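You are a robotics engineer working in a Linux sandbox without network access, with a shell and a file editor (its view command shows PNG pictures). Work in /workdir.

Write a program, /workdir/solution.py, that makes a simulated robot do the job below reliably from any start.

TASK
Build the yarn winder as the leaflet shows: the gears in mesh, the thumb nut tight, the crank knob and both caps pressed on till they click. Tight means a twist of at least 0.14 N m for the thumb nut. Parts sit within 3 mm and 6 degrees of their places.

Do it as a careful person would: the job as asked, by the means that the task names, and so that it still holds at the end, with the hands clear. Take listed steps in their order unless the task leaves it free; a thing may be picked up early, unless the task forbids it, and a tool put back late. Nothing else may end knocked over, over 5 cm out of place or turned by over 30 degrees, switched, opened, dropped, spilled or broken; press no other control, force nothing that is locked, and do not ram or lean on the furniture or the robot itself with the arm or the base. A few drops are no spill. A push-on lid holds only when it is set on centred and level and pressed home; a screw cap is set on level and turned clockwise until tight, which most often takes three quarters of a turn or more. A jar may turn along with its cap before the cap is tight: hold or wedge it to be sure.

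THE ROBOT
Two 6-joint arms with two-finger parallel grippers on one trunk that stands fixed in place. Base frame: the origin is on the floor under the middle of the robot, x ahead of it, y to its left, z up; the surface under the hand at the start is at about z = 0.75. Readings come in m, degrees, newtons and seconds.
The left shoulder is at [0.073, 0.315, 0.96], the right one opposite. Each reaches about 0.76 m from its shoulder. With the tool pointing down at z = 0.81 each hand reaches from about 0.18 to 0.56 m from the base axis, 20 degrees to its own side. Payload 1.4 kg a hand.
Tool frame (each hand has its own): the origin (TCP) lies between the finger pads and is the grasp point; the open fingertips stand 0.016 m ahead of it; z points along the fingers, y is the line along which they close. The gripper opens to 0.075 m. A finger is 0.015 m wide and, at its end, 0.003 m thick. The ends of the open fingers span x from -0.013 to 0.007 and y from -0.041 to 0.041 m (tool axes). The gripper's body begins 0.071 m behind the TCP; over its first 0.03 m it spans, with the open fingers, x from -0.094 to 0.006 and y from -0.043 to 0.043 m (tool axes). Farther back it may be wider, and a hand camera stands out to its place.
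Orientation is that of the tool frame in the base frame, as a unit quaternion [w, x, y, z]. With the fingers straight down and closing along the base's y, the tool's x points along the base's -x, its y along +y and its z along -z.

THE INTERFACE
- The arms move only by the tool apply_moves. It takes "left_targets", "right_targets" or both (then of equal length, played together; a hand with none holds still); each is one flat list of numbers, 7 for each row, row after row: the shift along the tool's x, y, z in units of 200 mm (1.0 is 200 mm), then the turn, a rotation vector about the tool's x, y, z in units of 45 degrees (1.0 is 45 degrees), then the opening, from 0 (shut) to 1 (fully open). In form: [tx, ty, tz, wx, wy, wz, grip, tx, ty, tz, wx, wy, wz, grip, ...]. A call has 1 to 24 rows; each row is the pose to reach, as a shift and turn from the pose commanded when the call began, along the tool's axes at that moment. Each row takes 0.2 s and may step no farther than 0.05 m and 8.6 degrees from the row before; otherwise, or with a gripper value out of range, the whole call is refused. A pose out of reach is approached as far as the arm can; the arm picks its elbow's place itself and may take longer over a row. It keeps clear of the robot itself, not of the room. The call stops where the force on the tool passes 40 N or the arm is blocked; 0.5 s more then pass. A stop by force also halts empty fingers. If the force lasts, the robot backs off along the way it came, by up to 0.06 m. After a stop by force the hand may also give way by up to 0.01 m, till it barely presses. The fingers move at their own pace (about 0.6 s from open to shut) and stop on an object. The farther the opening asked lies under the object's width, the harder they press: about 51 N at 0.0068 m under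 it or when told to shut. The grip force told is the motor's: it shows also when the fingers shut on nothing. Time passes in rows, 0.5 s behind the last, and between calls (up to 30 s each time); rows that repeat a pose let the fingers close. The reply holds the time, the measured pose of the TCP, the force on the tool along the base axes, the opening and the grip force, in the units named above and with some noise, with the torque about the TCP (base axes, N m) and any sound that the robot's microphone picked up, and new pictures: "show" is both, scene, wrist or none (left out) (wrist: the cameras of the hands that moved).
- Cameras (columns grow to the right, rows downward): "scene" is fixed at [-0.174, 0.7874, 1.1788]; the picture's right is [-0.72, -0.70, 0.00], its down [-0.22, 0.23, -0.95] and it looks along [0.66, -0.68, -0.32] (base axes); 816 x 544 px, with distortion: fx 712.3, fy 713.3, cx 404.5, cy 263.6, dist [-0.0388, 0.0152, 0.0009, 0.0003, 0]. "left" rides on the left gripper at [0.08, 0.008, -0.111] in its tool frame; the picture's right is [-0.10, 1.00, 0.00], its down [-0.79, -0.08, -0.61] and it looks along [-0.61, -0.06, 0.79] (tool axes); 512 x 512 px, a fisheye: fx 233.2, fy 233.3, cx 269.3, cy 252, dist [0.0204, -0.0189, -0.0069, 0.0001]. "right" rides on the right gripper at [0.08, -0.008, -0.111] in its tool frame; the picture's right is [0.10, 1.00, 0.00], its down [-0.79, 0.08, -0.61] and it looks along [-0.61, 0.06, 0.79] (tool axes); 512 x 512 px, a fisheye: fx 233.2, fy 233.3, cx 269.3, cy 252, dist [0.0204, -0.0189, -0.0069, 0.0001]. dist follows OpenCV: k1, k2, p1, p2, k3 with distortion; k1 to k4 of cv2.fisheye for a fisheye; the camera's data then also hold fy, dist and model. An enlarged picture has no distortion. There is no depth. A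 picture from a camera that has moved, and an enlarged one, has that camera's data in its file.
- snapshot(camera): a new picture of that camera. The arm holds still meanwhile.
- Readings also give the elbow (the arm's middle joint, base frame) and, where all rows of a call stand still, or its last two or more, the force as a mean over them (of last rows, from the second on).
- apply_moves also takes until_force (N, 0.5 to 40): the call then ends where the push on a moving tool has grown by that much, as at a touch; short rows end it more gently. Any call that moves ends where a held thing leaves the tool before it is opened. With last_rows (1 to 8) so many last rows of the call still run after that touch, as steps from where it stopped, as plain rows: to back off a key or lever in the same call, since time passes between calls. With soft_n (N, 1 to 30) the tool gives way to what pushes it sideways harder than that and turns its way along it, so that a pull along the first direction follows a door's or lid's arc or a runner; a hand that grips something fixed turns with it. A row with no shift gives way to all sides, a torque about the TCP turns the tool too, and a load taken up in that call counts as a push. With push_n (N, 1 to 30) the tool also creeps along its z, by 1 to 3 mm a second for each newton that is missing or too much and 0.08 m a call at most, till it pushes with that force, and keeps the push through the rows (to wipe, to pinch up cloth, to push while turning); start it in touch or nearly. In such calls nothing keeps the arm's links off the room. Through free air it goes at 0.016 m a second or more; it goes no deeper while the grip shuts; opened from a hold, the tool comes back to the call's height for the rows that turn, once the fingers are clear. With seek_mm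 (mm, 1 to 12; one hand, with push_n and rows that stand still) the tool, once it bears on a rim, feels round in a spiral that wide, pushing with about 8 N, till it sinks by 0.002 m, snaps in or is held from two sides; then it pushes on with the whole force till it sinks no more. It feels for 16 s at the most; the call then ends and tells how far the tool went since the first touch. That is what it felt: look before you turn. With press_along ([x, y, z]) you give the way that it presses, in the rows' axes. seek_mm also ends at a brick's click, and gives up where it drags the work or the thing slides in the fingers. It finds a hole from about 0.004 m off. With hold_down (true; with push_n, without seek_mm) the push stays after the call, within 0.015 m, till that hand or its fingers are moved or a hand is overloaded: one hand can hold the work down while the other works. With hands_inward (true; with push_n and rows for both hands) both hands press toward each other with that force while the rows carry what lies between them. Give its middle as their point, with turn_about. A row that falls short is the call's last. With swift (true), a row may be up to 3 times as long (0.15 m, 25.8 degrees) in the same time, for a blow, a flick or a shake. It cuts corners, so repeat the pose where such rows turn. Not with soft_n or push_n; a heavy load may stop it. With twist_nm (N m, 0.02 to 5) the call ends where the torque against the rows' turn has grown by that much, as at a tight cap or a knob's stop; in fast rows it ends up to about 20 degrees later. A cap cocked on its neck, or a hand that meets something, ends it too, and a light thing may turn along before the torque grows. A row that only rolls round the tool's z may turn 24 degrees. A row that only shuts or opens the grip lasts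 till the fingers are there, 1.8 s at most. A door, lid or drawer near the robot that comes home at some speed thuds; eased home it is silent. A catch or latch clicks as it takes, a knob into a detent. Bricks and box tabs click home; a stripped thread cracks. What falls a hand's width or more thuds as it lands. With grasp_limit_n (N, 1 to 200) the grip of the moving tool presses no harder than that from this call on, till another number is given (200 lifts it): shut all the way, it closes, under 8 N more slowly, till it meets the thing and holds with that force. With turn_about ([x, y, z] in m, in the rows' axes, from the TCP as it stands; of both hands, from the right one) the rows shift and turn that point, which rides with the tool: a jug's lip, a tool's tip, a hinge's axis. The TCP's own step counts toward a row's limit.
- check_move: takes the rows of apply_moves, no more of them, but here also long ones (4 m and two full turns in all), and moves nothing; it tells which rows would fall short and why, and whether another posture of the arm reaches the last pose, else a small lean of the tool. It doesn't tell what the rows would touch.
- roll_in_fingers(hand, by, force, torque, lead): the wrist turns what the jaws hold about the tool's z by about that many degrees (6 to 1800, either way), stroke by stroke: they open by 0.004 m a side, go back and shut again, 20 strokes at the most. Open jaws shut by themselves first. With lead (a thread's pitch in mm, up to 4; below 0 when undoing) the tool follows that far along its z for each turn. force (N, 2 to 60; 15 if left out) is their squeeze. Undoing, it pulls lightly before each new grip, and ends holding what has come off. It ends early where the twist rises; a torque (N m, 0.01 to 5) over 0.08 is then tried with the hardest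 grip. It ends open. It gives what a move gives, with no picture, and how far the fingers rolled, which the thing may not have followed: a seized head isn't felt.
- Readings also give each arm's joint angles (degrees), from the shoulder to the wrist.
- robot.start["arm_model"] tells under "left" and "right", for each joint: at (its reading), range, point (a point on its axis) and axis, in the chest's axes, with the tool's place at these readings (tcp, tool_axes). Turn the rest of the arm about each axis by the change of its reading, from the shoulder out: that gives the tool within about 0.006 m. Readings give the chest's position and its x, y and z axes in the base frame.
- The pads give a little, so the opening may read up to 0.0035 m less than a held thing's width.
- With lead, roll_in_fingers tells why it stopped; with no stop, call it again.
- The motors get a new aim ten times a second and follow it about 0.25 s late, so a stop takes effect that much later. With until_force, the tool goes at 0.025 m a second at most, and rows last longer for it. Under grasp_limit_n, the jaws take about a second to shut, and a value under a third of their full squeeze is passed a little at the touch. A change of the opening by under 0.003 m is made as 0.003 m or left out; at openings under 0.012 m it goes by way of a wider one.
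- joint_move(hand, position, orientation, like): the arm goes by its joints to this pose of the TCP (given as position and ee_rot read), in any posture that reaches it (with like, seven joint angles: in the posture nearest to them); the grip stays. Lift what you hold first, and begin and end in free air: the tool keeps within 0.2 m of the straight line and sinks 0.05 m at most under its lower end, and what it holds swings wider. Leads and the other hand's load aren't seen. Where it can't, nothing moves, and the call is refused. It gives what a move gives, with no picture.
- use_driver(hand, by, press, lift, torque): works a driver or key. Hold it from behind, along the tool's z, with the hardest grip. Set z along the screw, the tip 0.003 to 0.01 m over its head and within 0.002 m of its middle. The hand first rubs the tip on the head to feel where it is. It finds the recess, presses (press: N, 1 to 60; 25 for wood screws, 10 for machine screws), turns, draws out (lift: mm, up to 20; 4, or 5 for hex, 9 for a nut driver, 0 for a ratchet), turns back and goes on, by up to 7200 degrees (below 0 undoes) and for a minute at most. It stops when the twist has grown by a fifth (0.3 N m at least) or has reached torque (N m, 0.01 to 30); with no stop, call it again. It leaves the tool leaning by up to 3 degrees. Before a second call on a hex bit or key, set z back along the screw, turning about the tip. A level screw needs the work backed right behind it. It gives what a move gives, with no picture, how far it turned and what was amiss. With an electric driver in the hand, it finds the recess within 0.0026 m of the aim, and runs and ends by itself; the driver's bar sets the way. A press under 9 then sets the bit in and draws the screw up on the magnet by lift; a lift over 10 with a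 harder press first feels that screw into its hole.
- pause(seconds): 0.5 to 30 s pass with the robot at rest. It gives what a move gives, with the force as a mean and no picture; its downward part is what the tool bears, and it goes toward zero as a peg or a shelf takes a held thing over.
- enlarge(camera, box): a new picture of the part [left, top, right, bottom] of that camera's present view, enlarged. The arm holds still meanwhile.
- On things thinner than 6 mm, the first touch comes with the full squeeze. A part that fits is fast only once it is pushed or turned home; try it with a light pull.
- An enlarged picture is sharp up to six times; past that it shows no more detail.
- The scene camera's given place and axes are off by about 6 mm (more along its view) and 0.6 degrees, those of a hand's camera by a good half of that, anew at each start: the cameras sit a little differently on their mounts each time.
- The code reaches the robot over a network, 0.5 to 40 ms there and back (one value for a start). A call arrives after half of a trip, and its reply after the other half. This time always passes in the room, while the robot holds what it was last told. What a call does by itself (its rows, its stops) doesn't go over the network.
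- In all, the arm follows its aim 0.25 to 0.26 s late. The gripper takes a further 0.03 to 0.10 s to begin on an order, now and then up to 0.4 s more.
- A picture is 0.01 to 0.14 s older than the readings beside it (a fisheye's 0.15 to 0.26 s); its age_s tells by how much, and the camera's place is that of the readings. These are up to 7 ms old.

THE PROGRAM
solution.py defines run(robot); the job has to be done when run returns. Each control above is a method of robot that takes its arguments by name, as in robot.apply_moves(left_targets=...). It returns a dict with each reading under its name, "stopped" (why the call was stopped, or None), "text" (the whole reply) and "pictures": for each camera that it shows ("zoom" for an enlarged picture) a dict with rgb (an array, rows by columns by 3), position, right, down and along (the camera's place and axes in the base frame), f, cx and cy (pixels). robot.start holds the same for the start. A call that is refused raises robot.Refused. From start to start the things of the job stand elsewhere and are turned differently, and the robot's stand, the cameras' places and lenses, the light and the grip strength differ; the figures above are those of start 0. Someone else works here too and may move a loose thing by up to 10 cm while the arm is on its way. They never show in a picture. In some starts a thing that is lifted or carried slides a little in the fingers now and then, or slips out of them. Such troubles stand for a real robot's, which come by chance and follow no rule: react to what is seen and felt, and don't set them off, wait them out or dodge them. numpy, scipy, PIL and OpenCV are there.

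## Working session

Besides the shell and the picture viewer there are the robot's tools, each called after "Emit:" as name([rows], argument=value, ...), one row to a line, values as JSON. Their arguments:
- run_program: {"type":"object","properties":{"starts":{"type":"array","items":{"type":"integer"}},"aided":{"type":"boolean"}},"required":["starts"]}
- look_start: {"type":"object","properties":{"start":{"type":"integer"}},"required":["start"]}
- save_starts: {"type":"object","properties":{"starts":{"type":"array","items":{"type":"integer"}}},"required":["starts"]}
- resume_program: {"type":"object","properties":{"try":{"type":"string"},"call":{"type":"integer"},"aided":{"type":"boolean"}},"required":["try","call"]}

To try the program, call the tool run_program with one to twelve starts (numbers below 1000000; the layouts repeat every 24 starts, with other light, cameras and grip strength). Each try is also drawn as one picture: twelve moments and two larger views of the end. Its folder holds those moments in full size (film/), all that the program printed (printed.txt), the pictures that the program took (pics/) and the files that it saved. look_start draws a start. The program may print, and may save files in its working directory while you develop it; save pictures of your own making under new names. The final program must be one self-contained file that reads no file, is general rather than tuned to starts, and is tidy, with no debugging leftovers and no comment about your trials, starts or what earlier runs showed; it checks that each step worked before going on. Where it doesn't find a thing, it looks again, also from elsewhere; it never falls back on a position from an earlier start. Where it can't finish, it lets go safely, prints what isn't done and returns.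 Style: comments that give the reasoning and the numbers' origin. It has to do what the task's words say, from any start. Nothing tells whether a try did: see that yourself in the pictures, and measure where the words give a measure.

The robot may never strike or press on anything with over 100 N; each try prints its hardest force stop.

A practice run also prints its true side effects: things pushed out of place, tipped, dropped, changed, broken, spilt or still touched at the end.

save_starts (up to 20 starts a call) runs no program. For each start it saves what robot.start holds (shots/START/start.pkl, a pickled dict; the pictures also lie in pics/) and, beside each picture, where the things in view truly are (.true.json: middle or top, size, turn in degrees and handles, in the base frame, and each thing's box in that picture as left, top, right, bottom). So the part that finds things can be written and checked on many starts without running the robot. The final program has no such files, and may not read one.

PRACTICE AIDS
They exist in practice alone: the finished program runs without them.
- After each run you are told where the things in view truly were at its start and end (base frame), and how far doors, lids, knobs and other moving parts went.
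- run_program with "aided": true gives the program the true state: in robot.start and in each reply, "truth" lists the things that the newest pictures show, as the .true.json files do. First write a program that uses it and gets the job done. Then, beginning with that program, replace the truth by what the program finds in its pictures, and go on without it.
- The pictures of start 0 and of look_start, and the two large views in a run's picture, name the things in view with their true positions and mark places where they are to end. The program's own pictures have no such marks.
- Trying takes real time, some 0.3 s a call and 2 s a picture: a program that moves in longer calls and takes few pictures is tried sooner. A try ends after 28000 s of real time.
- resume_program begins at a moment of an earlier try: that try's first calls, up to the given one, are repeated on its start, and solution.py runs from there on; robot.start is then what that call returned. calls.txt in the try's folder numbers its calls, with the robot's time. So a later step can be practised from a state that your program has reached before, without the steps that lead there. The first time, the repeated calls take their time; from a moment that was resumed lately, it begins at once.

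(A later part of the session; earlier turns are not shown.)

```bash
cd /workdir; cat src/a_head.py src/h_plan.py src/f2_find.py
```

```text
import itertools

import cv2
import numpy as np
from scipy.spatial.transform import Rotation

MM = 1e-3
DEG = np.pi / 180
EX, EY, EZ = np.eye(3)
FLAT = np.array([1, 1, 0])
TABLE = 0.75


class Trouble(Exception):
    """A step did not work out; the caller may try it again."""


# ---------------------------------------------------------------- geometry
# Poses are 4 x 4 matrices. Most helpers also take stacks of them.

def norm(v):
    return np.linalg.norm(v, axis=-1)


def unit(v):
    v = np.asarray(v, float)
    return v / (norm(v)[..., None] + 1e-12)


def rot(v):
    v = np.asarray(v, float)
    return Rotation.from_rotvec(v.reshape(-1, 3)).as_matrix().reshape(v.shape + (3,))


def about(axis, angle):
    return rot(np.multiply.outer(angle, axis))


def rotvec(R):
    return Rotation.from_matrix(R.reshape(-1, 3, 3)).as_rotvec().reshape(R.shape[:-1])


def pose(R=np.eye(3), p=(0, 0, 0)):
    p = np.asarray(p, float)
    T = np.zeros(np.broadcast_shapes(R.shape[:-2], p.shape[:-1]) + (4, 4))
    T[..., :3, :3], T[..., :3, 3], T[..., 3, 3] = R, p, 1
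    return T


def turned_by(R, v):
    return np.einsum('...ij,...j->...i', R, v)


def inv(T):
    R = np.swapaxes(T[..., :3, :3], -1, -2)
    return pose(R, -turned_by(R, T[..., :3, 3]))


def apply(T, X):
    """Points X as T places them; a stack of poses gives a stack of point sets."""
    X = np.asarray(X, float)
    shift = T[..., None, :3, 3] if T.ndim > 2 and X.ndim > 1 else T[..., :3, 3]
    return X @ np.swapaxes(T[..., :3, :3], -1, -2) + shift


def twist(d):
    """Pose from a shift (first three numbers) and a rotation vector."""
    d = np.asarray(d, float)
    return pose(rot(d[..., 3:]), d[..., :3])


def untwist(T):
    return np.concatenate([T[..., :3, 3], rotvec(T[..., :3, :3])], -1)


def adjoint(T):
    """Turns a small twist in the frame T into the same twist in the frame that T is given in."""
    R = T[:3, :3]
    return np.block([[R, np.cross(T[:3, 3], R.T).T], [np.zeros((3, 3)), R]])


def shifted(T, d):
    return pose(T[..., :3, :3], T[..., :3, 3] + d)


def spin(angle, p=(0, 0, 0)):
    return pose(about(EZ, angle), p)


def yaw_of(T):
    return np.arctan2(T[1, 0], T[0, 0])


def angle_between(a, b):
    return np.arctan2(norm(np.cross(a, b)), np.sum(np.multiply(a, b), -1))


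def turn_onto(a, b):
    """The smallest rotation that takes direction a to direction b."""
    axis = np.cross(a, b)
    if norm(axis) < 1e-6:
        axis = np.cross(a, EX if abs(a[0]) < .9 else EY)
    return rot(unit(axis) * angle_between(a, b))


def wrap(a, period=2 * np.pi):
    return (a + period / 2) % period - period / 2


def rigid(T):
    """The pose cleaned of rounding errors, which grow quickly when poses are chained."""
    u, _, vt = np.linalg.svd(T[:3, :3])
    return pose(u @ vt, T[:3, 3])


def tool_axes(heading, lean, side=0.0):
    """Fingers down, then leaning forward by lean; the camera trails behind the heading."""
    return about(EZ, heading) @ about(EX, side) @ about(-EY, lean) @ np.diag([-1., 1, -1])


def blend(A, B, s):
    """Poses on the straight way from A to B."""
    R = A[:3, :3] @ about(rotvec(A[:3, :3].T @ B[:3, :3]), s)
    return pose(R, A[:3, 3] + np.multiply.outer(s, B[:3, 3] - A[:3, 3]))
# ---------------------------------------------------------------- choosing how to hold a part

JAW_ROOM = 8 * MM   # how much wider than a part the fingers open around it
HOVER = 35 * MM     # how far above a grasp the hand stops to look
SLANT = .6          # the cost of letting a part go while it leans by 10 degrees
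REGRASP = 2.5       # the cost of setting a part down and taking it again, as much as one cramped pose


def pose_costs(arm, tools, opening, obstacles, rise, lenient=False):
    """How awkward each pose of the tool is; infinite if it is out of reach or touches something.
    The pose that lies higher by rise has to be in reach as well. A part sits in the fingers a
    few degrees off the plan, so a lenient check may use up the margins that the plan has left."""
    costs = np.full(tools.shape[:-2], np.inf)
    chain, flat, tools = arm.cal.chain, costs.reshape(-1), tools.reshape(-1, 4, 4)
    index = np.flatnonzero((tools[:, 2, 2] < .3) & (abs(tools[:, 2, 1]) < .72) & (chain.slack(chain.solve(tools)) > -12 * DEG))
    if len(index):
        angles, slack = arm.cal.solve(tools[index])
        slack = np.minimum(slack, arm.cal.solve(shifted(tools[index], rise * EZ))[1]) + 2 * DEG * lenient
        index, angles, slack = (a[slack > 1 * DEG] for a in (index, angles, slack))
    if len(index):
        balls = arm.balls(angles, opening)
        balls[:, 2 * len(FINGER_BALLS):, 3] -= 2.5 * MM * lenient
        gaps = clearances(balls, obstacles)
        cost = (2 * (1 - slack / (14 * DEG)).clip(0) ** 2 + 2 * ((1 - gaps / (8 * MM)).clip(0) ** 2).sum(1)
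                + 2 * (1 + tools[index, 2, 2]) + 2 * abs(tools[index, 2, 1]) + .1 * (angles[:, 4:] ** 2).sum(1))
        flat[index] = np.where(gaps.min(1) > .3 * MM, cost, np.inf)
    return costs


class Stop:
    """A pose in which a part may rest, with the cost of every hold there by arm, grip, lean and heading.
    The part may be set down turned about its axis by each of its spins, for which tolls tells the extra
    cost, and leaning by each of the slants."""

    def __init__(self, part, T, arms, obstacles, tolls=0., rise=HOVER, slants=(0,)):
        self.part, self.pose, self.obstacles, self.rise, self.slants = part, T, obstacles, rise, slants
        self.tolls = tolls + 0 * part.spins
        self.to_go = 0.  # the cost of the rest of the way from here
        self.costs = np.array([[pose_costs(arm, T @ holds, width + JAW_ROOM, obstacles, rise)
                                for holds, width in zip(part.holds, part.widths)] for arm in arms])

    def putting(self):
        """For every hold, the cost of setting the part down here and going on from there."""
        costs = np.min([np.roll(self.costs, -k, 3) + toll for k, toll in enumerate(self.tolls)], 0)
        costs = np.pad(costs, ((0, 0), (0, 0), (2, 2), (0, 0)), constant_values=np.inf)
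        return np.min([np.roll(costs, k, 2)[:, :, 2:-2] + SLANT * abs(k) for k in self.slants], 0) + self.to_go

    def offer(self, arm):
        """The cost of setting the part down here by the hold that an arm really has, and its pose for that."""
        slants = np.array(self.slants)[:, None]
        tipped = pose(p=PAD) @ pose(about(EY, slants * 10 * DEG)) @ pose(p=-PAD)
        upright = self.pose @ spin(self.part.spins)
        poses = upright @ inv(arm.hold) @ tipped @ arm.hold
        lift = apply(upright, self.part.bulk.hull)[..., 2].min(-1) - apply(poses, self.part.bulk.hull)[..., 2].min(-1)
        poses = shifted(poses, lift[..., None] * EZ)
        costs = pose_costs(arm, poses @ inv(arm.hold), arm.width + JAW_ROOM, self.obstacles, self.rise, True)
        costs += self.tolls + SLANT * abs(slants)
        return costs.min(), poses.reshape(-1, 4, 4)[costs.argmin()]


def own_costs(part):
    """For every hold, the cost of being shallow, and of the hand coming close to the part but at its pads."""
    costs = []
    for holds, width, shy in zip(part.holds, part.widths, part.shy):
        balls = placed_balls(holds.reshape(-1, 4, 4), hand_balls(width + JAW_ROOM))
        gaps = clearances(balls, [(part.bulk, pose())])[:, 1].reshape(holds.shape[:2])
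        costs.append(np.where(gaps > .7 * MM, 3 * (1 - gaps / (3.5 * MM)).clip(0) ** 2 + 1.5 * (shy > 0), np.inf))
    return np.array(costs)


def free_spots(part, fixtures, obstacles):
    """A few roomy, level spots across the near side of the table. The table surely reaches from one
    board to the other, so they lie within the outline round all the fixtures."""
    points = grid((.2, .6), (-.55, .55), .01, 0).reshape(-1, 3)
    outline = cv2.convexHull(np.float32([apply(f.pose, f.bulk.corners[0])[:, :2] for f in fixtures]).reshape(-1, 2))
    points[:, 2] = ground(points, fixtures)
    even = np.ptp(ground(points[:, None] + circle(part.shape.radius + 4 * MM, 0, 16), fixtures), axis=1) == 0
    points = points[even & [cv2.pointPolygonTest(outline, (x, y), True) > .01 for x, y, _ in points]]
    room = np.min([shape.distance(apply(inv(T), points + 8 * MM * EZ)) for shape, T in obstacles if shape is not BOARD_BULK], 0)
    room -= part.shape.radius
    points, room = points[room > 8 * MM], room[room > 8 * MM]
    worth = np.minimum(room, .05) - .4 * norm(points[:, :2] - np.array([(.38, y) for y in (.26, .1, 0, -.1, -.26)])[:, None])
    return points[np.unique(worth.argmax(1))] if len(points) else []


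def spare_stops(part, arms, fixtures, obstacles):
    """Every way to set a part down on a free spot. On its side it may roll, which costs extra."""
    return [Stop(part, resting(part, turn, spot), arms, obstacles, .7 * (turn[2, 2] < .5), slants=part.slants)
            for spot in free_spots(part, fixtures, obstacles) for turn in part.rests]


def route(part, start, seat, find_spares):
    """The cost of the whole way to the seat for every first hold, and the stops that may be used."""
    own, stops = own_costs(part), [seat]
    holding = own + seat.putting()
    if (start.costs + holding).min() > 2 * REGRASP:
        stops += find_spares()
        for _ in range(3):
            for stop in stops[1:]:
                stop.to_go = REGRASP + (stop.costs + holding).min()
            holding = own + np.min([stop.putting() for stop in stops], 0)
    return start.costs + holding, stops
# ---------------------------------------------------------------- finding the leaflet and the parts

def find_leaflet(views):
    """The leaflet stands where its print looks the same from all sides."""
    step = 6 * MM
    sheet = grid((-.12, .06), (-.55, .55), step, 0)[..., [2, 1, 0]]

    def sameness(T):
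        grey, weight = overlay(views, apply(T @ SHEET_AT, sheet), lambda view: view.colour[..., 0])
        detail = np.array([np.tanh(8 * (1 - g / (cv2.blur(g, (7, 7)) + 1))) for g in grey]) * (weight > 0)
        pairs = (detail.sum(0) ** 2 - (detail ** 2).sum(0)) / ((weight > 0).sum(0) + 2) ** 2
        along = np.convolve(pairs.sum(0), np.hanning(100) ** .3, 'same')
        return along.max(), T @ pose(p=sheet[0, along.argmax()] * EY)

    T = max((sameness(pose(p=(x, 0, TABLE))) for x in np.arange(.52, .86, .008)), key=lambda found: found[0])[1]
    T = Model(SHEET, 'white').fit(T @ SHEET_AT, views, within((4, 20, .5), (.1, .3, 2)), frame=T)[0] @ inv(SHEET_AT)
    return spin(yaw_of(T), (*T[:2, 3], TABLE))


def ground(points, fixtures):
    """Height of the bare surface under each point."""
    z = np.full(points.shape[:-1], FLOOR)
    for fixture in fixtures:
        over = (abs(apply(inv(fixture.pose), points)[..., :2]) < fixture.bulk.high[:2]).all(-1)
        z[over] = np.maximum(z[over], TABLE + fixture.bulk.corners[0][:, 2].max())
    return z


class Plan:
    """The table from straight above, put together from many views."""
    STEP = 2.5 * MM

    def __init__(self, views, fixtures, blinds):
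        def balanced(view):
            rgb = view.rgb * np.float32(view.white.mean() / view.white)
            grey = rgb.mean(2)
            return rgb * np.float32(200 / np.percentile(grey[grey > 15], 75))

        self.points = grid((.15, .8), (-.7, .7), self.STEP, 0)
        self.points[..., 2] = ground(self.points, fixtures) + 7 * MM  # inside even the flattest part
        rgb, weight = overlay(views, self.points, balanced, blinds)
        weight = weight[..., None] ** 2
        self.rgb = (((rgb * weight).sum(0) + .4) / (weight.sum(0) + .002)).astype(np.float32)
        self.known, self.white, self.fields = weight.sum(0)[..., 0] > .01, np.ones(3), {}

    def around(self, image, radius):
        """For each cell, the image at 16 points on a circle round it."""
        return np.array([np.roll(image, np.round(step).astype(int), (0, 1)) for step in circle(radius / self.STEP, 0, 16)[:, :2]])

    def spots(self, part, taken, count=3):
        """The likeliest places for a part: blobs of its colour and size, or circles of its radius."""
        like = likeness(self, part.colour) * self.known
        if part.colour == 'beech':  # the base is of the same wood
            like *= self.points[..., 2] < TABLE + DECK * MM
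        core = cv2.GaussianBlur(like, (0, 0), .35 * min(part.shape.radius, 2 * part.shape.high[0]) / self.STEP)
        outside = np.sort(self.around(like, part.shape.radius + 6 * MM), 0)[-4]
        score = core - outside
        if part.colour == 'white':  # on the pale table only the rim shows
            inner, outer = (self.around(self.rgb, part.shape.high[1] + side * self.STEP) for side in (-1, 1))
            score += 2 * core * np.sort(ramp(norm(inner - outer), 4, 30), 0)[:10].mean(0)
        for shape, T in taken:
            X = apply(inv(T), self.points)
            score[(abs(X - shape.middle) < (shape.high - shape.low) / 2 + [0, 0, 10 * MM]).all(-1)] = -1
        for _ in range(count):
            spot = self.points[np.unravel_index(score.argmax(), score.shape)]
            if score.max() > .1:
                yield spot
            score[norm(self.points - spot) < part.shape.radius + 5 * MM] = -1


def resting(part, turn, spot):
    """The pose of a part that is turned so, with its middle over the spot and its lowest point on it."""
    offsets = (part.shape.hull - part.shape.middle) @ turn.T
    return pose(turn, spot - offsets[:, 2].min() * EZ) @ pose(p=-part.shape.middle)


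def settled(part, T, fixtures):
    """A measured pose, set down on the surface if it is only a little above or below it."""
    lowest = min(apply(T, part.shape.hull), key=lambda point: point[2])
    lift = ground(lowest[None], fixtures)[0] - lowest[2]
    return shifted(T, lift * EZ) if abs(lift) < 3 * MM else T


def laid_flat(part, T):
    """The pose turned about the part's middle into the nearest way of resting on a level surface."""
    tilts = np.array([angle_between(turn[:, 2], EZ) for turn, _ in part.attitudes]) - angle_between(T[:3, 2], EZ)
    turn = about(unit(np.cross(EZ, T[:3, 2])), min(tilts, key=abs))
    return pose(turn @ T[:3, :3], apply(T, part.shape.middle)) @ pose(p=-part.shape.middle)


def fit_spin(part, T, views, spread, others=(), frame=None):
    """Fit a part whose turn about its own axis is not known: its teeth or flats, then its pin."""
    repeat = part.pitch if part is LARGE else part.period
    starts = np.arange(-repeat / 2, repeat / 2 - 1e-6, part.pitch / 2) if part.pitch else [0]
    fits = [part.model.fit(T @ spin(angle), views, spread, others, frame) for angle in starts]
    T, share = max(fits, key=lambda found: found[1])
    if part is LARGE:
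        T = max(T @ spin(np.arange(36) * part.pitch), key=lambda S: pin_seen(S, views, others))
    return T, share


def pin_seen(T, views, others):
    """Evidence for the large gear's pin: its edges, and steel where the red disc would show."""
    total = 0
    for view in views:
        edges = Edges(view, PIN_SHAPE, T, [*others, (HUB, T)])
        if len(edges.u) > 4:
            total += edges.rate(T[None], 'red', .4 * MM, 60)[0][0] / 30
        local, points = inv(view.pose) @ T, np.array([(*PIN, z) for z in range(11, 24)]) * MM
        eye = inv(local)[:3, 3]
        on_disc = norm((eye + (points - eye) * (eye[2] - 10 * MM) / (eye[2] - points[:, 2:]))[:, :2]) < 41 * MM
        X = apply(local, points)
        clear = on_disc & view.inside(view.pixel(X)) & ~view.hidden(X, [*others, (HUB, T)])
        total += (clear * (.8 - view.sample(likeness(view, 'red'), view.pixel(X)))).sum() / 5
    return total


def fit_each(model, T, views, others):
    """The arm's error shifts each picture a little. Returns the pose in each, and the mean agreement."""
    poses, shares = zip(*(model.fit(T, [view], within(1.2, .3), others) for view in views))
    return poses, np.mean(shares)


def mouth_seen(part, poses, views):
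    """A cap looks much the same either way up, but for the mouth of its bore, which is less than
    half as bright as the face. Below zero if the views speak against the poses, one for each."""
    evidence = 0
    for T, view in zip(poses, views if part in (AXLE_CAP, CONE_CAP) else ()):
        local = inv(view.pose) @ T
        facing = unit(inv(local)[:3, 3] - part.shape.middle)[2]
        rings = (apply(local, circle(r * MM, part.height * (facing > 0), 16)) for r in (2, 6.5))
        inner, outer = (np.median(view.sample(view.colour[..., 0], view.pixel(ring))) for ring in rings)
        evidence -= np.clip(4 * facing, -1, 1) * (abs(facing) > .15) * np.clip(.78 - inner / outer, -.15, .15)
    return min(evidence, 0)


def recognise(part, spot, views, fixtures, others):
    """Try every way for a part to rest near a spot. Returns the best pose and its agreement."""
    size, ways = part.shape.radius, []
    for turn, rare in part.attitudes:
        outline = (part.shape.hull - part.shape.middle) @ turn.T
        levels = ground(spot + 1.15 * outline, fixtures)
        ways += [(turn, level, rare, 1) for level in np.unique(levels)]
        for step, span in itertools.product(np.unique(levels)[1:], (1.25, 1.9)):  # it may lean on an edge
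            downhill = -unit(outline[levels == step].mean(0) * FLAT)
            slope = (step - levels.min()) / (span * (outline @ downhill).max() + 1e-9)
            if 0 < slope < .75:
                ways.append((about(np.cross(EZ, downhill), slope) @ turn, levels.min(), rare + .02, 4))
    tries = []
    for turn, level, rare, doubt in ways:
        T = resting(part, turn, np.r_[spot[:2], level])
        spread = within((2 + 100 * size,) * 2 + (1,), (doubt * .03 / size,) * 2 + (10,))
        found, rating = part.model.narrow_down(T, views, spread, others, pose(p=apply(T, part.shape.middle)))
        tries.append((rating - rare + mouth_seen(part, [found] * len(views), views) / 2, rare, found))

    def closer(T, rare, freedom=1.):
        T = part.model.narrow_down(T, views, within(1.5, freedom * .1 / size), others)[0]
        T = fit_spin(part, T, views, within(1, freedom * .04 / size), others)[0]
        poses, share = fit_each(part.model, T, views, others)
        return share - rare + mouth_seen(part, poses, views), rare, T, share

    def best(entries, count, by=0):
        return [(rare, T) for _, rare, T, *_ in sorted(entries, key=lambda entry: -entry[by])[:count]]

    results = [closer(T, rare) for rare, T in best(tries, 4)]
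    # A small part's tilt shows poorly, and a free fit uses it to make up for the arm's error between the views.
    results += [closer(laid_flat(part, T), rare - .02, .1) for rare, T in best(results, 4)]
    if part.flip is not None:  # a good outline may belong to the part the other way up
        results += [closer(T @ part.flip, rare + .06 * round(T[2, 2]), freedom) for rare, T in best(results, 2, by=3)
                    for freedom in (.1, 1)]
    return max(results, key=lambda entry: entry[0])[2:]


def find_holder(views, board):
    """The guides' holder is fixed to a corner of the cone board, which looks the same turned round."""
    return max((board.pose @ spin(turn) @ HOLDER_AT for turn in (0, np.pi)),
               key=lambda T: Model(HOLDER, 'beech').agreement(T, views))
```

```bash
cd /workdir; cat src/f1_survey.py src/d_models.py; cat dev/go.sh dev/build.py dev/p1.py dev/ed.py
```

```text
# ---------------------------------------------------------------- colours

def ramp(value, low, high):
    return np.clip((value - low) / (high - low), 0, 1).astype(np.float32)


def table_colour(view):
    """Median red, green and blue of the bare table in a fisheye picture."""
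    X = apply(inv(view.pose), grid((.25, .6), (-.6, .6), .01, TABLE).reshape(-1, 3))
    u = view.pixel(X)
    keep = view.inside(u, 30)
    keep[keep] = ~view.hidden(X[keep], ())
    rgb = view.sample(view.rgb, u[keep]).astype(float)
    pale = (rgb[:, 2] > .72 * rgb[:, 0]) & (rgb.mean(1) > .6 * np.percentile(rgb.mean(1), 90))
    return np.median(rgb[pale], 0)


def likeness(view, colour):
    """How well each pixel suits a material, from 0 to 1. Tints are taken against the table's
    grey, which removes the cast of the lamp and of the camera."""
    if colour not in view.fields:
        rgb = cv2.GaussianBlur(view.rgb.astype(np.float32), (0, 0), .7) * np.float32(view.white.mean() / view.white)
        grey = rgb.mean(2)
        red, blue = (2 * (rgb[..., k] - rgb[..., 1]) / (grey + 4) for k in (0, 2))
        view.fields[colour] = np.ascontiguousarray(MATERIALS[colour](red, blue, grey / np.percentile(grey[grey > 15], 75)))
    return view.fields[colour]


MATERIALS = {
    'wood': lambda r, b, g: ramp(r - b, .15, .6),
    'beech': lambda r, b, g: ramp(r, .38, .55) * ramp(-b, .2, .4) * ramp(r, 1.3, 1.),
    'board': lambda r, b, g: ramp(r - b, .35, .6) * ramp(r, .56, .42),
    'red': lambda r, b, g: ramp(r, 1.1, 1.9),
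    'yellow': lambda r, b, g: ramp(-b, .85, 1.35) * ramp(r, 1.4, .9),
    'blue': lambda r, b, g: ramp(b, .25, .9),
    'teal': lambda r, b, g: ramp(-r, .2, .8) * ramp(b, .7, .3),
    'black': lambda r, b, g: ramp(np.hypot(r, b), .5, .25) * ramp(g, .68, .42),
    'white': lambda r, b, g: ramp(np.hypot(r, b), .42, .22) * ramp(g, .4, .6),
}


# ---------------------------------------------------------------- base, boards and calibration

def grid(xs, ys, step, z):
    x, y = np.meshgrid(np.arange(*xs, step), np.arange(*ys, step), indexing='ij')
    return np.dstack([x, y, np.full_like(x, z)])


def overlay(views, points, image_of, others=()):
    """What the views show at each point of a grid, and how much each view counts there."""
    values, weights = [], []
    for view in views:
        X = apply(inv(view.pose), points.reshape(-1, 3))
        u = view.pixel(X)
        clear = view.inside(u, 12)
        clear[clear] = ~view.hidden(X[clear], others, 3 * MM)
        values.append(view.sample(image_of(view), u.reshape(points.shape[:2] + (2,))))
        weights.append((clear * (.25 / norm(X)) ** 2).reshape(points.shape[:2]))
    return np.array(values), np.array(weights)


def find_slab(views, colour, bulk, side=0):
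    """The best place for a rectangle of that colour in a plan of the table made from the views."""
    step, size, height = 4 * MM, 2 * bulk.high[:2], bulk.corners[0][:, 2].max()
    points = grid((.14, .8), (-.66, .66), step, TABLE + height)
    like, weight = overlay(views, points, lambda view: likeness(view, colour))
    plan = (((like - .4) * weight).sum(0) / (weight.sum(0) + .2)).astype(np.float32)
    offsets = grid((-44 * step, 44.5 * step), (-44 * step, 44.5 * step), step, 0)
    best = (-np.inf, None)
    for yaw in np.arange(0, 180, 3) * DEG:
        beyond = (abs(offsets @ about(EZ, yaw))[..., :2] - size / 2).max(-1)
        score = cv2.filter2D(plan, -1, ramp(beyond, step, -step), borderType=cv2.BORDER_CONSTANT)
        score[side * points[..., 1] < 0] = -np.inf
        place = np.unravel_index(score.argmax(), score.shape)
        if score[place] > best[0]:
            best = score[place], spin(yaw, points[place] - height * EZ)
    return best[1], best[0] * step ** 2 / np.prod(size)


class Fixture:
    """Something wooden that lies flat on the table."""

    def __init__(self, shape, bulk, T):
        self.shape, self.bulk, self.pose = shape, bulk, T


def adjust(shots, fixtures, reaches):
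    """Fit the arms' calibrations and the fixtures' places together to the edges in the pictures.

    shots holds (calibration, views taken from one pose). What the arm model cannot explain, about
    0.8 mm and 0.1 degrees, is left free for each pose. Each round searches one of the reaches (mm)."""
    arms = list({id(cal): cal for cal, _ in shots}.values())
    n = len(Calibration.SPREAD)
    first_fixture, first_shot = n * len(arms), n * len(arms) + 3 * len(fixtures)
    spread = np.r_[np.tile(Calibration.SPREAD, len(arms)), np.tile([.05, .05, .3], len(fixtures)),
                   np.tile([.8 * MM] * 3 + [.12 * DEG] * 3, len(shots))]
    rest = np.zeros((len(shots), 6))
    for reach in np.multiply(reaches, MM):
        H = np.diag(spread ** -2)
        b = -np.r_[np.ravel([cal.x for cal in arms]), np.zeros(3 * len(fixtures)), rest.ravel()] / spread ** 2
        found = expected = 0
        for k, (cal, views) in enumerate(shots):
            poses = cal.camera(views[0].angles, cal.x + np.r_[np.zeros((1, n)), np.eye(n) * 1e-5])
            by_arm = untwist(inv(poses[0]) @ poses[1:]).T / 1e-5
            for view, (f, fixture) in itertools.product(views, enumerate(fixtures)):
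                view.pose = poses[0] @ twist(rest[k])
                others = [(other.shape, other.pose) for other in fixtures[:f]]
                match = Match(view, fixture.shape, fixture.pose, reach, others, likeness(view, 'wood'))
                columns = np.r_[n * arms.index(cal) + np.arange(n), first_fixture + 3 * f + np.arange(3),
                                first_shot + 6 * k + np.arange(6)]
                dH, db = match.equations(np.c_[match.by_camera @ by_arm, match.by_thing[:, [0, 1, 5]], match.by_camera])
                H[np.ix_(columns, columns)] += dH
                b[columns] += db
                found += (match.expected * (abs(match.offset) < 1) * (match.contrast > .03)).sum()
                expected += match.expected.sum()
        step = np.linalg.solve(H, b)
        for cal, change in zip(arms, step[:first_fixture].reshape(-1, n)):
            cal.x = cal.x + change
        for fixture, (x, y, yaw) in zip(fixtures, step[first_fixture:first_shot].reshape(-1, 3)):
            fixture.pose = fixture.pose @ spin(yaw, (x, y, 0))
        rest += step[first_shot:].reshape(-1, 6)
    for (cal, views), left in zip(shots, rest):
        for view in views:
            view.pose = cal.camera(view.angles) @ twist(left)
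    return found / max(expected, 1)


def calibrate_arm(arm, views):
    """Calibrate one arm on the base and the board at its side. Returns these, and how well they fit."""
    def fittings_seen(T):  # the outline fits either way round, the axles and slots do not
        matches = [Match(view, BASE, T, 2 * MM) for view in views]
        return sum(m.contrast.clip(0, .15) @ ((BASE.tag[m.index] > 0) & (abs(m.offset) < 1.5)) for m in matches)

    base = Fixture(BASE, BASE_BULK, find_slab(views, 'beech', BASE_BULK)[0])
    board = Fixture(BOARD, BOARD_BULK, find_slab(views, 'board', BOARD_BULK, arm.side)[0])
    shots = [(arm.cal, [view]) for view in views]
    adjust(shots, [base, board], (40, 40, 30, 25, 25, 18, 18, 12, 12, 8, 8, 5))
    first, tries = (arm.cal.x, base.pose, board.pose), []
    for shift in (0, -9 * MM, 9 * MM):  # a wooden part at the base's end can pass for that end
        arm.cal.x, base.pose, board.pose = first
        base.pose = base.pose @ pose(p=shift * EX)
        adjust(shots, [base, board], (6, 4, 3))
        base.pose = max((base.pose, base.pose @ spin(np.pi)), key=fittings_seen)
        tries.append((adjust(shots, [base, board], (2.5, 2, 1.5, 1)), arm.cal.x, base.pose, board.pose))
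    say(' calibration', [round(float(t[0]), 2) for t in tries])  #DBG
    share, arm.cal.x, base.pose, board.pose = max(tries, key=lambda entry: entry[0])
    return base, board, share


def calibrate(arms, views):
    """Calibrate both arms. Returns the base and the boards, and the share of their edges that fit."""
    (base, left, first), (same, right, second) = map(calibrate_arm, arms, views)
    # So far each arm has a frame of its own: move the second one's onto the first one's.
    move, cal = base.pose @ inv(same.pose), arms[1].cal
    foot = pose(p=cal.chain.foot)
    cal.x[12:18] = untwist(inv(foot) @ move @ foot @ twist(cal.x[12:18]))
    right.pose = move @ right.pose
    shots = [(arm.cal, [view]) for arm, own in zip(arms, views) for view in own]
    return [base, left, right], min(first, second, adjust(shots, [base, left, right], (5, 3, 2, 2, 1.5, 1.5, 1, 1)))
# ---------------------------------------------------------------- the hand, the base and the parts
# Sizes were measured by fitting these models to enlarged pictures from several sides.

GRIP_MAX = 75 * MM
FINGER = np.array([  # sections in the tool's frame: z, front x, back x, inner y, outer y
    (-58, -95, 7.5, 3, 25), (-48, -94.6, 7.5, 3, 23.3), (-42, -63.9, 7.5, 2.6, 20.1),
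    (-30, -45.6, 7.5, 2.2, 15), (-15, -30.2, 7.6, 1, 8.5), (-4, -19.9, 7.4, .2, 6.2),
    (6, -11.4, 7.5, 0, 4.45), (15, -3.9, 7.4, .15, 2.85), (16.1, -3.4, 4.9, .65, 2.6)])
PALM = Shape().box(104, 100, -83, -57, (-43, 0)).lathe([(30, -200), (30, -83)], 16, (-40, 0)).done()
PAD = np.array([1.5, 0, 11]) * MM  # the middle of a fingertip's pad


def fingers(opening, step=None):
    shape = Shape(step)
    for side in (1, -1):
        shape.loft([rectangle(back - front, outer - inner, z, ((back + front) / 2, side * (outer + inner + opening / MM) / 2))
                    for z, front, back, inner, outer in FINGER], creases=False)
    return shape.done()


def beads(a, b, r):
    """A row of balls (x, y, z, radius) from a to b."""
    count = int(norm(np.subtract(b, a)) / max(4, r)) + 2
    return np.c_[np.linspace(a, b, count), np.full(count, r)] * MM


def finger_balls():
    rows = []
    for z in (14.8, 11, 7, 3, -2, -8, -15, -23, -32, -42, -50):
        front, back, inner, outer = (np.interp(z, FINGER[:, 0], column) for column in FINGER.T[1:])
        r = (outer - inner) / 2
        rows.append(beads((front + r - 1, inner + r, z), (back - r, inner + r, z), r))
    return np.vstack(rows)


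FINGER_BALLS = finger_balls()
BODY_BALLS = np.vstack(  # rails, motor, camera stalk and camera, each with 3 mm to spare
    [beads((x, -41, z), (x, 41, z), 12) for x in (-86, -65, -43, -21, 0) for z in (-66, -76)]
    + [beads((-42, 0, -100), (-42, 0, -170), 34), beads((0, 0, -112), (65, 0, -112), 10),
       beads((78, -8, -111), (78, 8, -111), 21)])


def hand_balls(opening):
    return np.vstack([FINGER_BALLS * [1, side, 1, 1] + [0, side * opening / 2, 0, 0] for side in (1, -1)] + [BODY_BALLS])


FLOOR = TABLE - 1 * MM  # the wood's rounded edges make the models stand this much too high
DECK = 20                                                   # top of the base over the table
THREADED, SHORT, SPINDLE = (-88.1, 0), (-17.3, 0), (23.3, 0)  # the axles, from the base's middle
INNER_SLOT, CORNER_SLOT = (92.3, 0), (127.3, 25.1)
WASHER = DECK + 3.5                                         # the gears run on washers


def base_shape(fine):
    # The wood's edges are rounded, which makes the outline look a little thinner than the board.
    shape = Shape(3.1 if fine else None).box(290, 109.7, .9, DECK - .9, corner=16 * fine, creases=False)
    for at, steps in ((THREADED, [(5, 26), (4, 36.3)]), (SHORT, [(4, 30.1)]), (SPINDLE, [(3, 133.4)])):
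        low = DECK
        for r, top in [(9, 3.5)] + steps:
            shape.lathe([(r, low), (r, DECK + top)], 24 if fine else 8, at, tag=1)
            low = DECK + top
    if fine:
        shape.step = 1.5
        for at in (INNER_SLOT, CORNER_SLOT):
            shape.hole(rectangle(7, 12.5, DECK, at), tag=1)
    return shape.done()


BASE, BASE_BULK = base_shape(True), base_shape(False)
BOARD = Shape(6).box(199.6, 249.4, 1.5, 6.5, creases=False).done()
BOARD_BULK = Shape().box(200, 250, 0, 7).done()


def gear(count, root, step):
    """A toothed disc. The teeth's ends are roof-shaped, so that they slide past one another."""
    shape = Shape(step).lathe([(root, 0), (root, 10)], 2 * count, creases=count > 12)
    tooth = np.array([(-.3, -1.85), (2.2, -1.85), (5.1, -.6), (5.1, .6), (2.2, 1.85), (-.3, 1.85)])
    for turn in about(EZ, np.arange(count) * 2 * np.pi / count):
        shape.loft([np.c_[tooth * [1, width] + [root, 0], [z] * 6] @ turn.T
                    for z, width in ((0, .4), (1.5, 1), (8.5, 1), (10, .4))], creases=False)
    return shape


def bored(shape, r, *ends, n=24):
    for z in ends:
        shape.hole(circle(r, z, n), EZ if z else -EZ)
    return shape


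def stack(*steps):
    """A coarse model from (radius, top) of cylinders that stand on one another."""
    shape, low = Shape(), 0
    for r, top in steps:
        shape.lathe([(r, low), (r, top)], 16)
        low = top
    return shape


def guide(top, step=None):
    """A post on a tenon, with a wire ring on top."""
    shape = Shape(step).box(6, 12, 0, 14.6, tag=2).box(11.8, 15.9, 14.6, top, corner=1.2 if step else 0, creases=False)
    if not step:
        return shape.box(3, 19, top, top + 19)
    wire = [(circle(1.5, 0, 8) + [0, 8.1, 0]) @ about(EX, a).T + [0, 0, top + 8.8] for a in np.linspace(-60, 240, 11) * DEG]
    for pair in zip(wire, wire[1:]):
        shape.loft(pair, tag=1, creases=False)
    return shape


LEANS = np.arange(-140, 141, 10) * DEG


class Part:
    """A loose part. Its frame stands at the middle of its foot, z up as in the finished winder.

    shape is the fine model for the pictures, bulk the coarse one for keeping clear. grips lists
    (height, width, first heading) where the fingers may take it; the other headings follow in steps
    of step. It looks the same after a turn by period (0 if round), and its teeth or flats follow
    one another by pitch. lying is the tilt of its axis when it lies on its side."""

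    def __init__(self, name, colour, shape, bulk, grips, step=15, period=0, pitch=0, lying=None):
        self.name, self.colour, self.shape, self.bulk = name, colour, shape.done(), bulk.done()
        self.model, self.height = Model(self.shape, colour), self.shape.high[2]
        self.period, self.pitch = period * DEG, pitch * DEG
        self.spins = np.arange(0, 360, step) * DEG
        # What lies flat on the table may only leave room for the very tips of the fingers.
        grips = np.array([(*grip, shy) for shy in ((0, 2.5) if lying else (0,)) for grip in grips])
        self.widths, self.shy = grips[:, 1] * MM, grips[:, 3] * MM
        # Poses of the tool in the part's frame, by grip, lean and heading.
        self.holds = np.array([pose(tool_axes(first * DEG + self.spins, LEANS[:, None]), height * MM * EZ)
                               @ pose(p=-PAD - shy * MM * EZ) for height, _, first, shy in grips])
        sides = [about(EZ, heading * DEG) @ about(EY, lying * DEG) @ about(EZ, roll * DEG)
                 for heading in (range(0, 360, 30) if lying else ()) for roll in ((0, 90) if period == 180 else (pitch / 2,))]
        # The ways it may be found, each with a handicap for being unusual, and the ways to set it down.
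        self.attitudes = [(np.eye(3), 0)] + [(about(EY, np.pi), .06)] * bool(lying) + [(turn, .03) for turn in sides]
        self.rests = [np.eye(3)] * (period != 180) + sides
        # A squat part rights itself when it is let go a few steps of lean off.
        self.slants = np.array([0, 1, -1, 2, -2] if lying and self.height < 15 * MM else [0])
        self.flip = pose(about(EY, np.pi), self.height * EZ) if len(self.slants) > 1 else None  # it looks much the same so
        points = self.shape.points[::len(self.shape.points) // 150]
        self.balls = np.c_[points, np.full(len(points), 2 * MM)]


PIN = (33, 0)
PIN_SHAPE = Shape(1).lathe([(3, 10), (3, 23), (2.2, 24)], 16, PIN, tag=1).done()
HUB = stack((13, 22)).done()
LARGE = Part('large gear', 'red',
             bored(gear(36, 42, 2.5).lathe([(13, 10), (13, 22)], 32), 5.2, 0, 22).lathe([(3, 10), (3, 23), (2.2, 24)], 16, PIN, tag=1),
             stack((47.5, 10), (13, 22)).lathe([(3, 10), (3, 24)], 8, PIN), [(17.5, 26, 0), (19.5, 26, 0)], 15, 360, 10)
MEDIUM = Part('medium gear', 'yellow', bored(gear(20, 22, 2.5).lathe([(11, 10), (11, 18)], 32), 4.2, 0, 18),
              stack((27.5, 10), (11, 18)), [(16.7, 22, 0), (18.5, 22, 0)], 18, 18, 18)
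SMALL = Part('small gear', 'blue',
             bored(gear(12, 12, 1.5).lathe([(11.5, 10), (11.5, 32)], 32).lathe([(9.25, 32), (9.25, 40.4), (7.9, 42)], 6), 3.7, 42, n=6),
             stack((17.3, 10), (11.5, 32), (9.3, 42)), [(22, 23, 0), (28, 23, 0)], 15, 60, 30, 98)
NUT = Part('thumb nut', 'black', bored(Shape(1.5).lathe([(9, 0), (9, 3)], 32).lathe([(14, 3), (14, 14)], 12), 4.3, 0, 14),
           stack((9, 3), (14, 14)), [(8.5, 27, 15), (10.5, 27, 15)], 30, 30, 30, 90)
AXLE_CAP = Part('axle cap', 'black', bored(Shape(1).lathe([(9.05, 0), (9.05, 11.5), (5.6, 13)], 48), 4.3, 0),
                stack((9, 13)), [(4.5, 18, 0), (8, 18, 0)], lying=90)
KNOB = Part('crank knob', 'beech', bored(Shape(1).lathe([(8, 0), (8, 14), (9.3, 22), (10.05, 29), (9.95, 37), (6, 43)], 48), 3.3, 0),
            stack((8, 14), (10, 43)), [(32, 20, 0), (22, 18.8, 0), (9, 16, 0)], lying=86)
PLATE = Part('yarn plate', 'white', bored(Shape(2).lathe([(43, 0), (45.05, 2), (45.05, 4)], 96).lathe([(13.9, 4), (13.9, 16)], 6), 9.6, 0, 16, n=6),
             stack((45, 4), (13.9, 16)), [(11.5, 24, 0), (13.5, 24, 0)], 60, 60, 30)
CONE = Part('winding cone', 'teal', bored(bored(Shape(2).lathe([(21, 0), (15, 85)], 64), 3.3, 85), 15.5, 0, n=48),
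            Shape().lathe([(21, 0), (15, 85)], 16), [(35, 37.5, 0), (55, 35, 0), (70, 33, 0)], lying=94)
CONE_CAP = Part('cone cap', 'white', bored(Shape(1).lathe([(14.05, 0), (14.05, 11.3), (9.3, 13)], 48), 3.3, 0),
                stack((14, 13)), [(4.5, 28, 0), (8, 28, 0)], lying=90)
TALL, LOW = (Part(name, 'beech', guide(top, 1.5), guide(top),
                  [(z, width, heading) for z in heights for width, heading in ((16, 0), (12, 90))], 180, 180, lying=90)
             for name, top, heights in (('tall yarn guide', 85.2, (55, 77)), ('short yarn guide', 45.2, (28, 38))))
# In the leaflet's order. Its last step takes both guides; the short one goes first, while there is room.
PARTS = [LARGE, MEDIUM, SMALL, NUT, AXLE_CAP, KNOB, PLATE, CONE, CONE_CAP, LOW, TALL]

# Each part's peg, the height of its seat over the table, and how far above its seat it passes over
# the peg's tip and begins to fit closely (mm). The knob's are counted in the large gear's frame.
SEATS = {LARGE: (THREADED, WASHER, 32.8, 32.8), MEDIUM: (SHORT, WASHER, 26.6, 26.6), SMALL: (SPINDLE, WASHER, 130, 130),
         NUT: (THREADED, 46, 10.3, 10.3), AXLE_CAP: (SHORT, 42, 8.1, 8.1), KNOB: (PIN, 10, 14, 14),
         PLATE: (SPINDLE, 55.5, 98, 10), CONE: (SPINDLE, 59.5, 94, 77), CONE_CAP: (SPINDLE, 145, 8.5, 8.5),
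         TALL: (INNER_SLOT, 5.2, 14.6, 14.6), LOW: (CORNER_SLOT, 5.2, 14.6, 14.6)}
MATES = {MEDIUM: LARGE, SMALL: MEDIUM, KNOB: LARGE, PLATE: SMALL}  # whose turn a part has to suit
CLICKING = AXLE_CAP, KNOB, CONE_CAP

HOLDER = Shape(2).box(89.6, 29.4, 7, 23.3, corner=2, creases=False).done()
HOLDER_BULK = Shape().box(90, 30, 0, 24).done()
HOLDER_AT = pose(p=(.04, .095, 0))  # in the cone board's frame
HOLDER_SLOTS = {TALL: pose(p=(-.03, 0, .0105)), LOW: pose(p=(.03, 0, .0105))}
PLATFORM = Shape().box(400, 900, 0, 858, (-35, 0)).done()  # the robot's own, from the floor

# The leaflet is an A3 sheet that faces the robot and leans back; its frame lies under the sheet's middle.
SHEET_AT = pose(about(EY, 27 * DEG), (0, 0, .132))
SHEET = Shape(8).box(2, 420, -148.5, 148.5, creases=False).done()
LEAFLET = Shape().loft([rectangle(190, 426, -2, (25, 0)), rectangle(52, 426, 270, (94, 0))]).done()
#!/bin/bash
# go.sh [RUN/jobN.pkl] : build the dev program, resuming or not
cd /workdir; python3 dev/build.py dev/p1.py >/dev/null
if [ -n "$1" ]; then sed -i "s|^RESUME=.*|RESUME='$1'; STRICT=${2:-True}|" solution.py; else sed -i "s|^RESUME=.*|RESUME=None|" solution.py; fi; grep '^RESUME' solution.py
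import glob,sys
def source(): return '\n\n'.join(open(f).read() for f in sorted(glob.glob('/workdir/src/*.py')))
if __name__=='__main__':
    s=source()
    if len(sys.argv)>1 and sys.argv[1]!='final': s+='\n\nexec(open("/workdir/dev/hooks.py").read())\n'+open(sys.argv[1]).read()
    else: s=''.join(l for l in s.splitlines(True) if not l.rstrip().endswith('#DBG'))
    open('/workdir/solution.py','w').write(s); print(len(s.splitlines()),'lines')
STRICT=False; ATTEMPTS=3
RESUME=os.path.exists('/workdir/dev/resume.txt') and open('/workdir/dev/resume.txt').read().strip()
def run(robot):
    import traceback
    if RESUME: job=resume(robot,RESUME); robot=job.robot
    else: robot=Tap(robot); job=Job(robot)
    out=sys.stdout; sys.stdout=open('log.txt','w',buffering=1); err=''
    try:
        job.build(); job.withdraw()
    except Exception: err=traceback.format_exc()[-500:]; print(err); checkpoint(job,'crash')
    sys.stdout=out; finish()
    import resource; print(''.join(l[6:] for l in open('log.txt') if l.startswith('While'))[-600:]+err+'END',len(job.mounted),robot.n,round(robot.time),round(time.time()-robot.t0),round(time.process_time()),resource.getrusage(0).ru_maxrss>>10)
def sub(fn,a,b):
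    fn='/workdir/src/'+[f for f in __import__('os').listdir('/workdir/src') if f.startswith(fn)][0]
    s=open(fn).read(); assert s.count(a)==1,(fn,s.count(a),a); open(fn,'w').write(s.replace(a,b))
```

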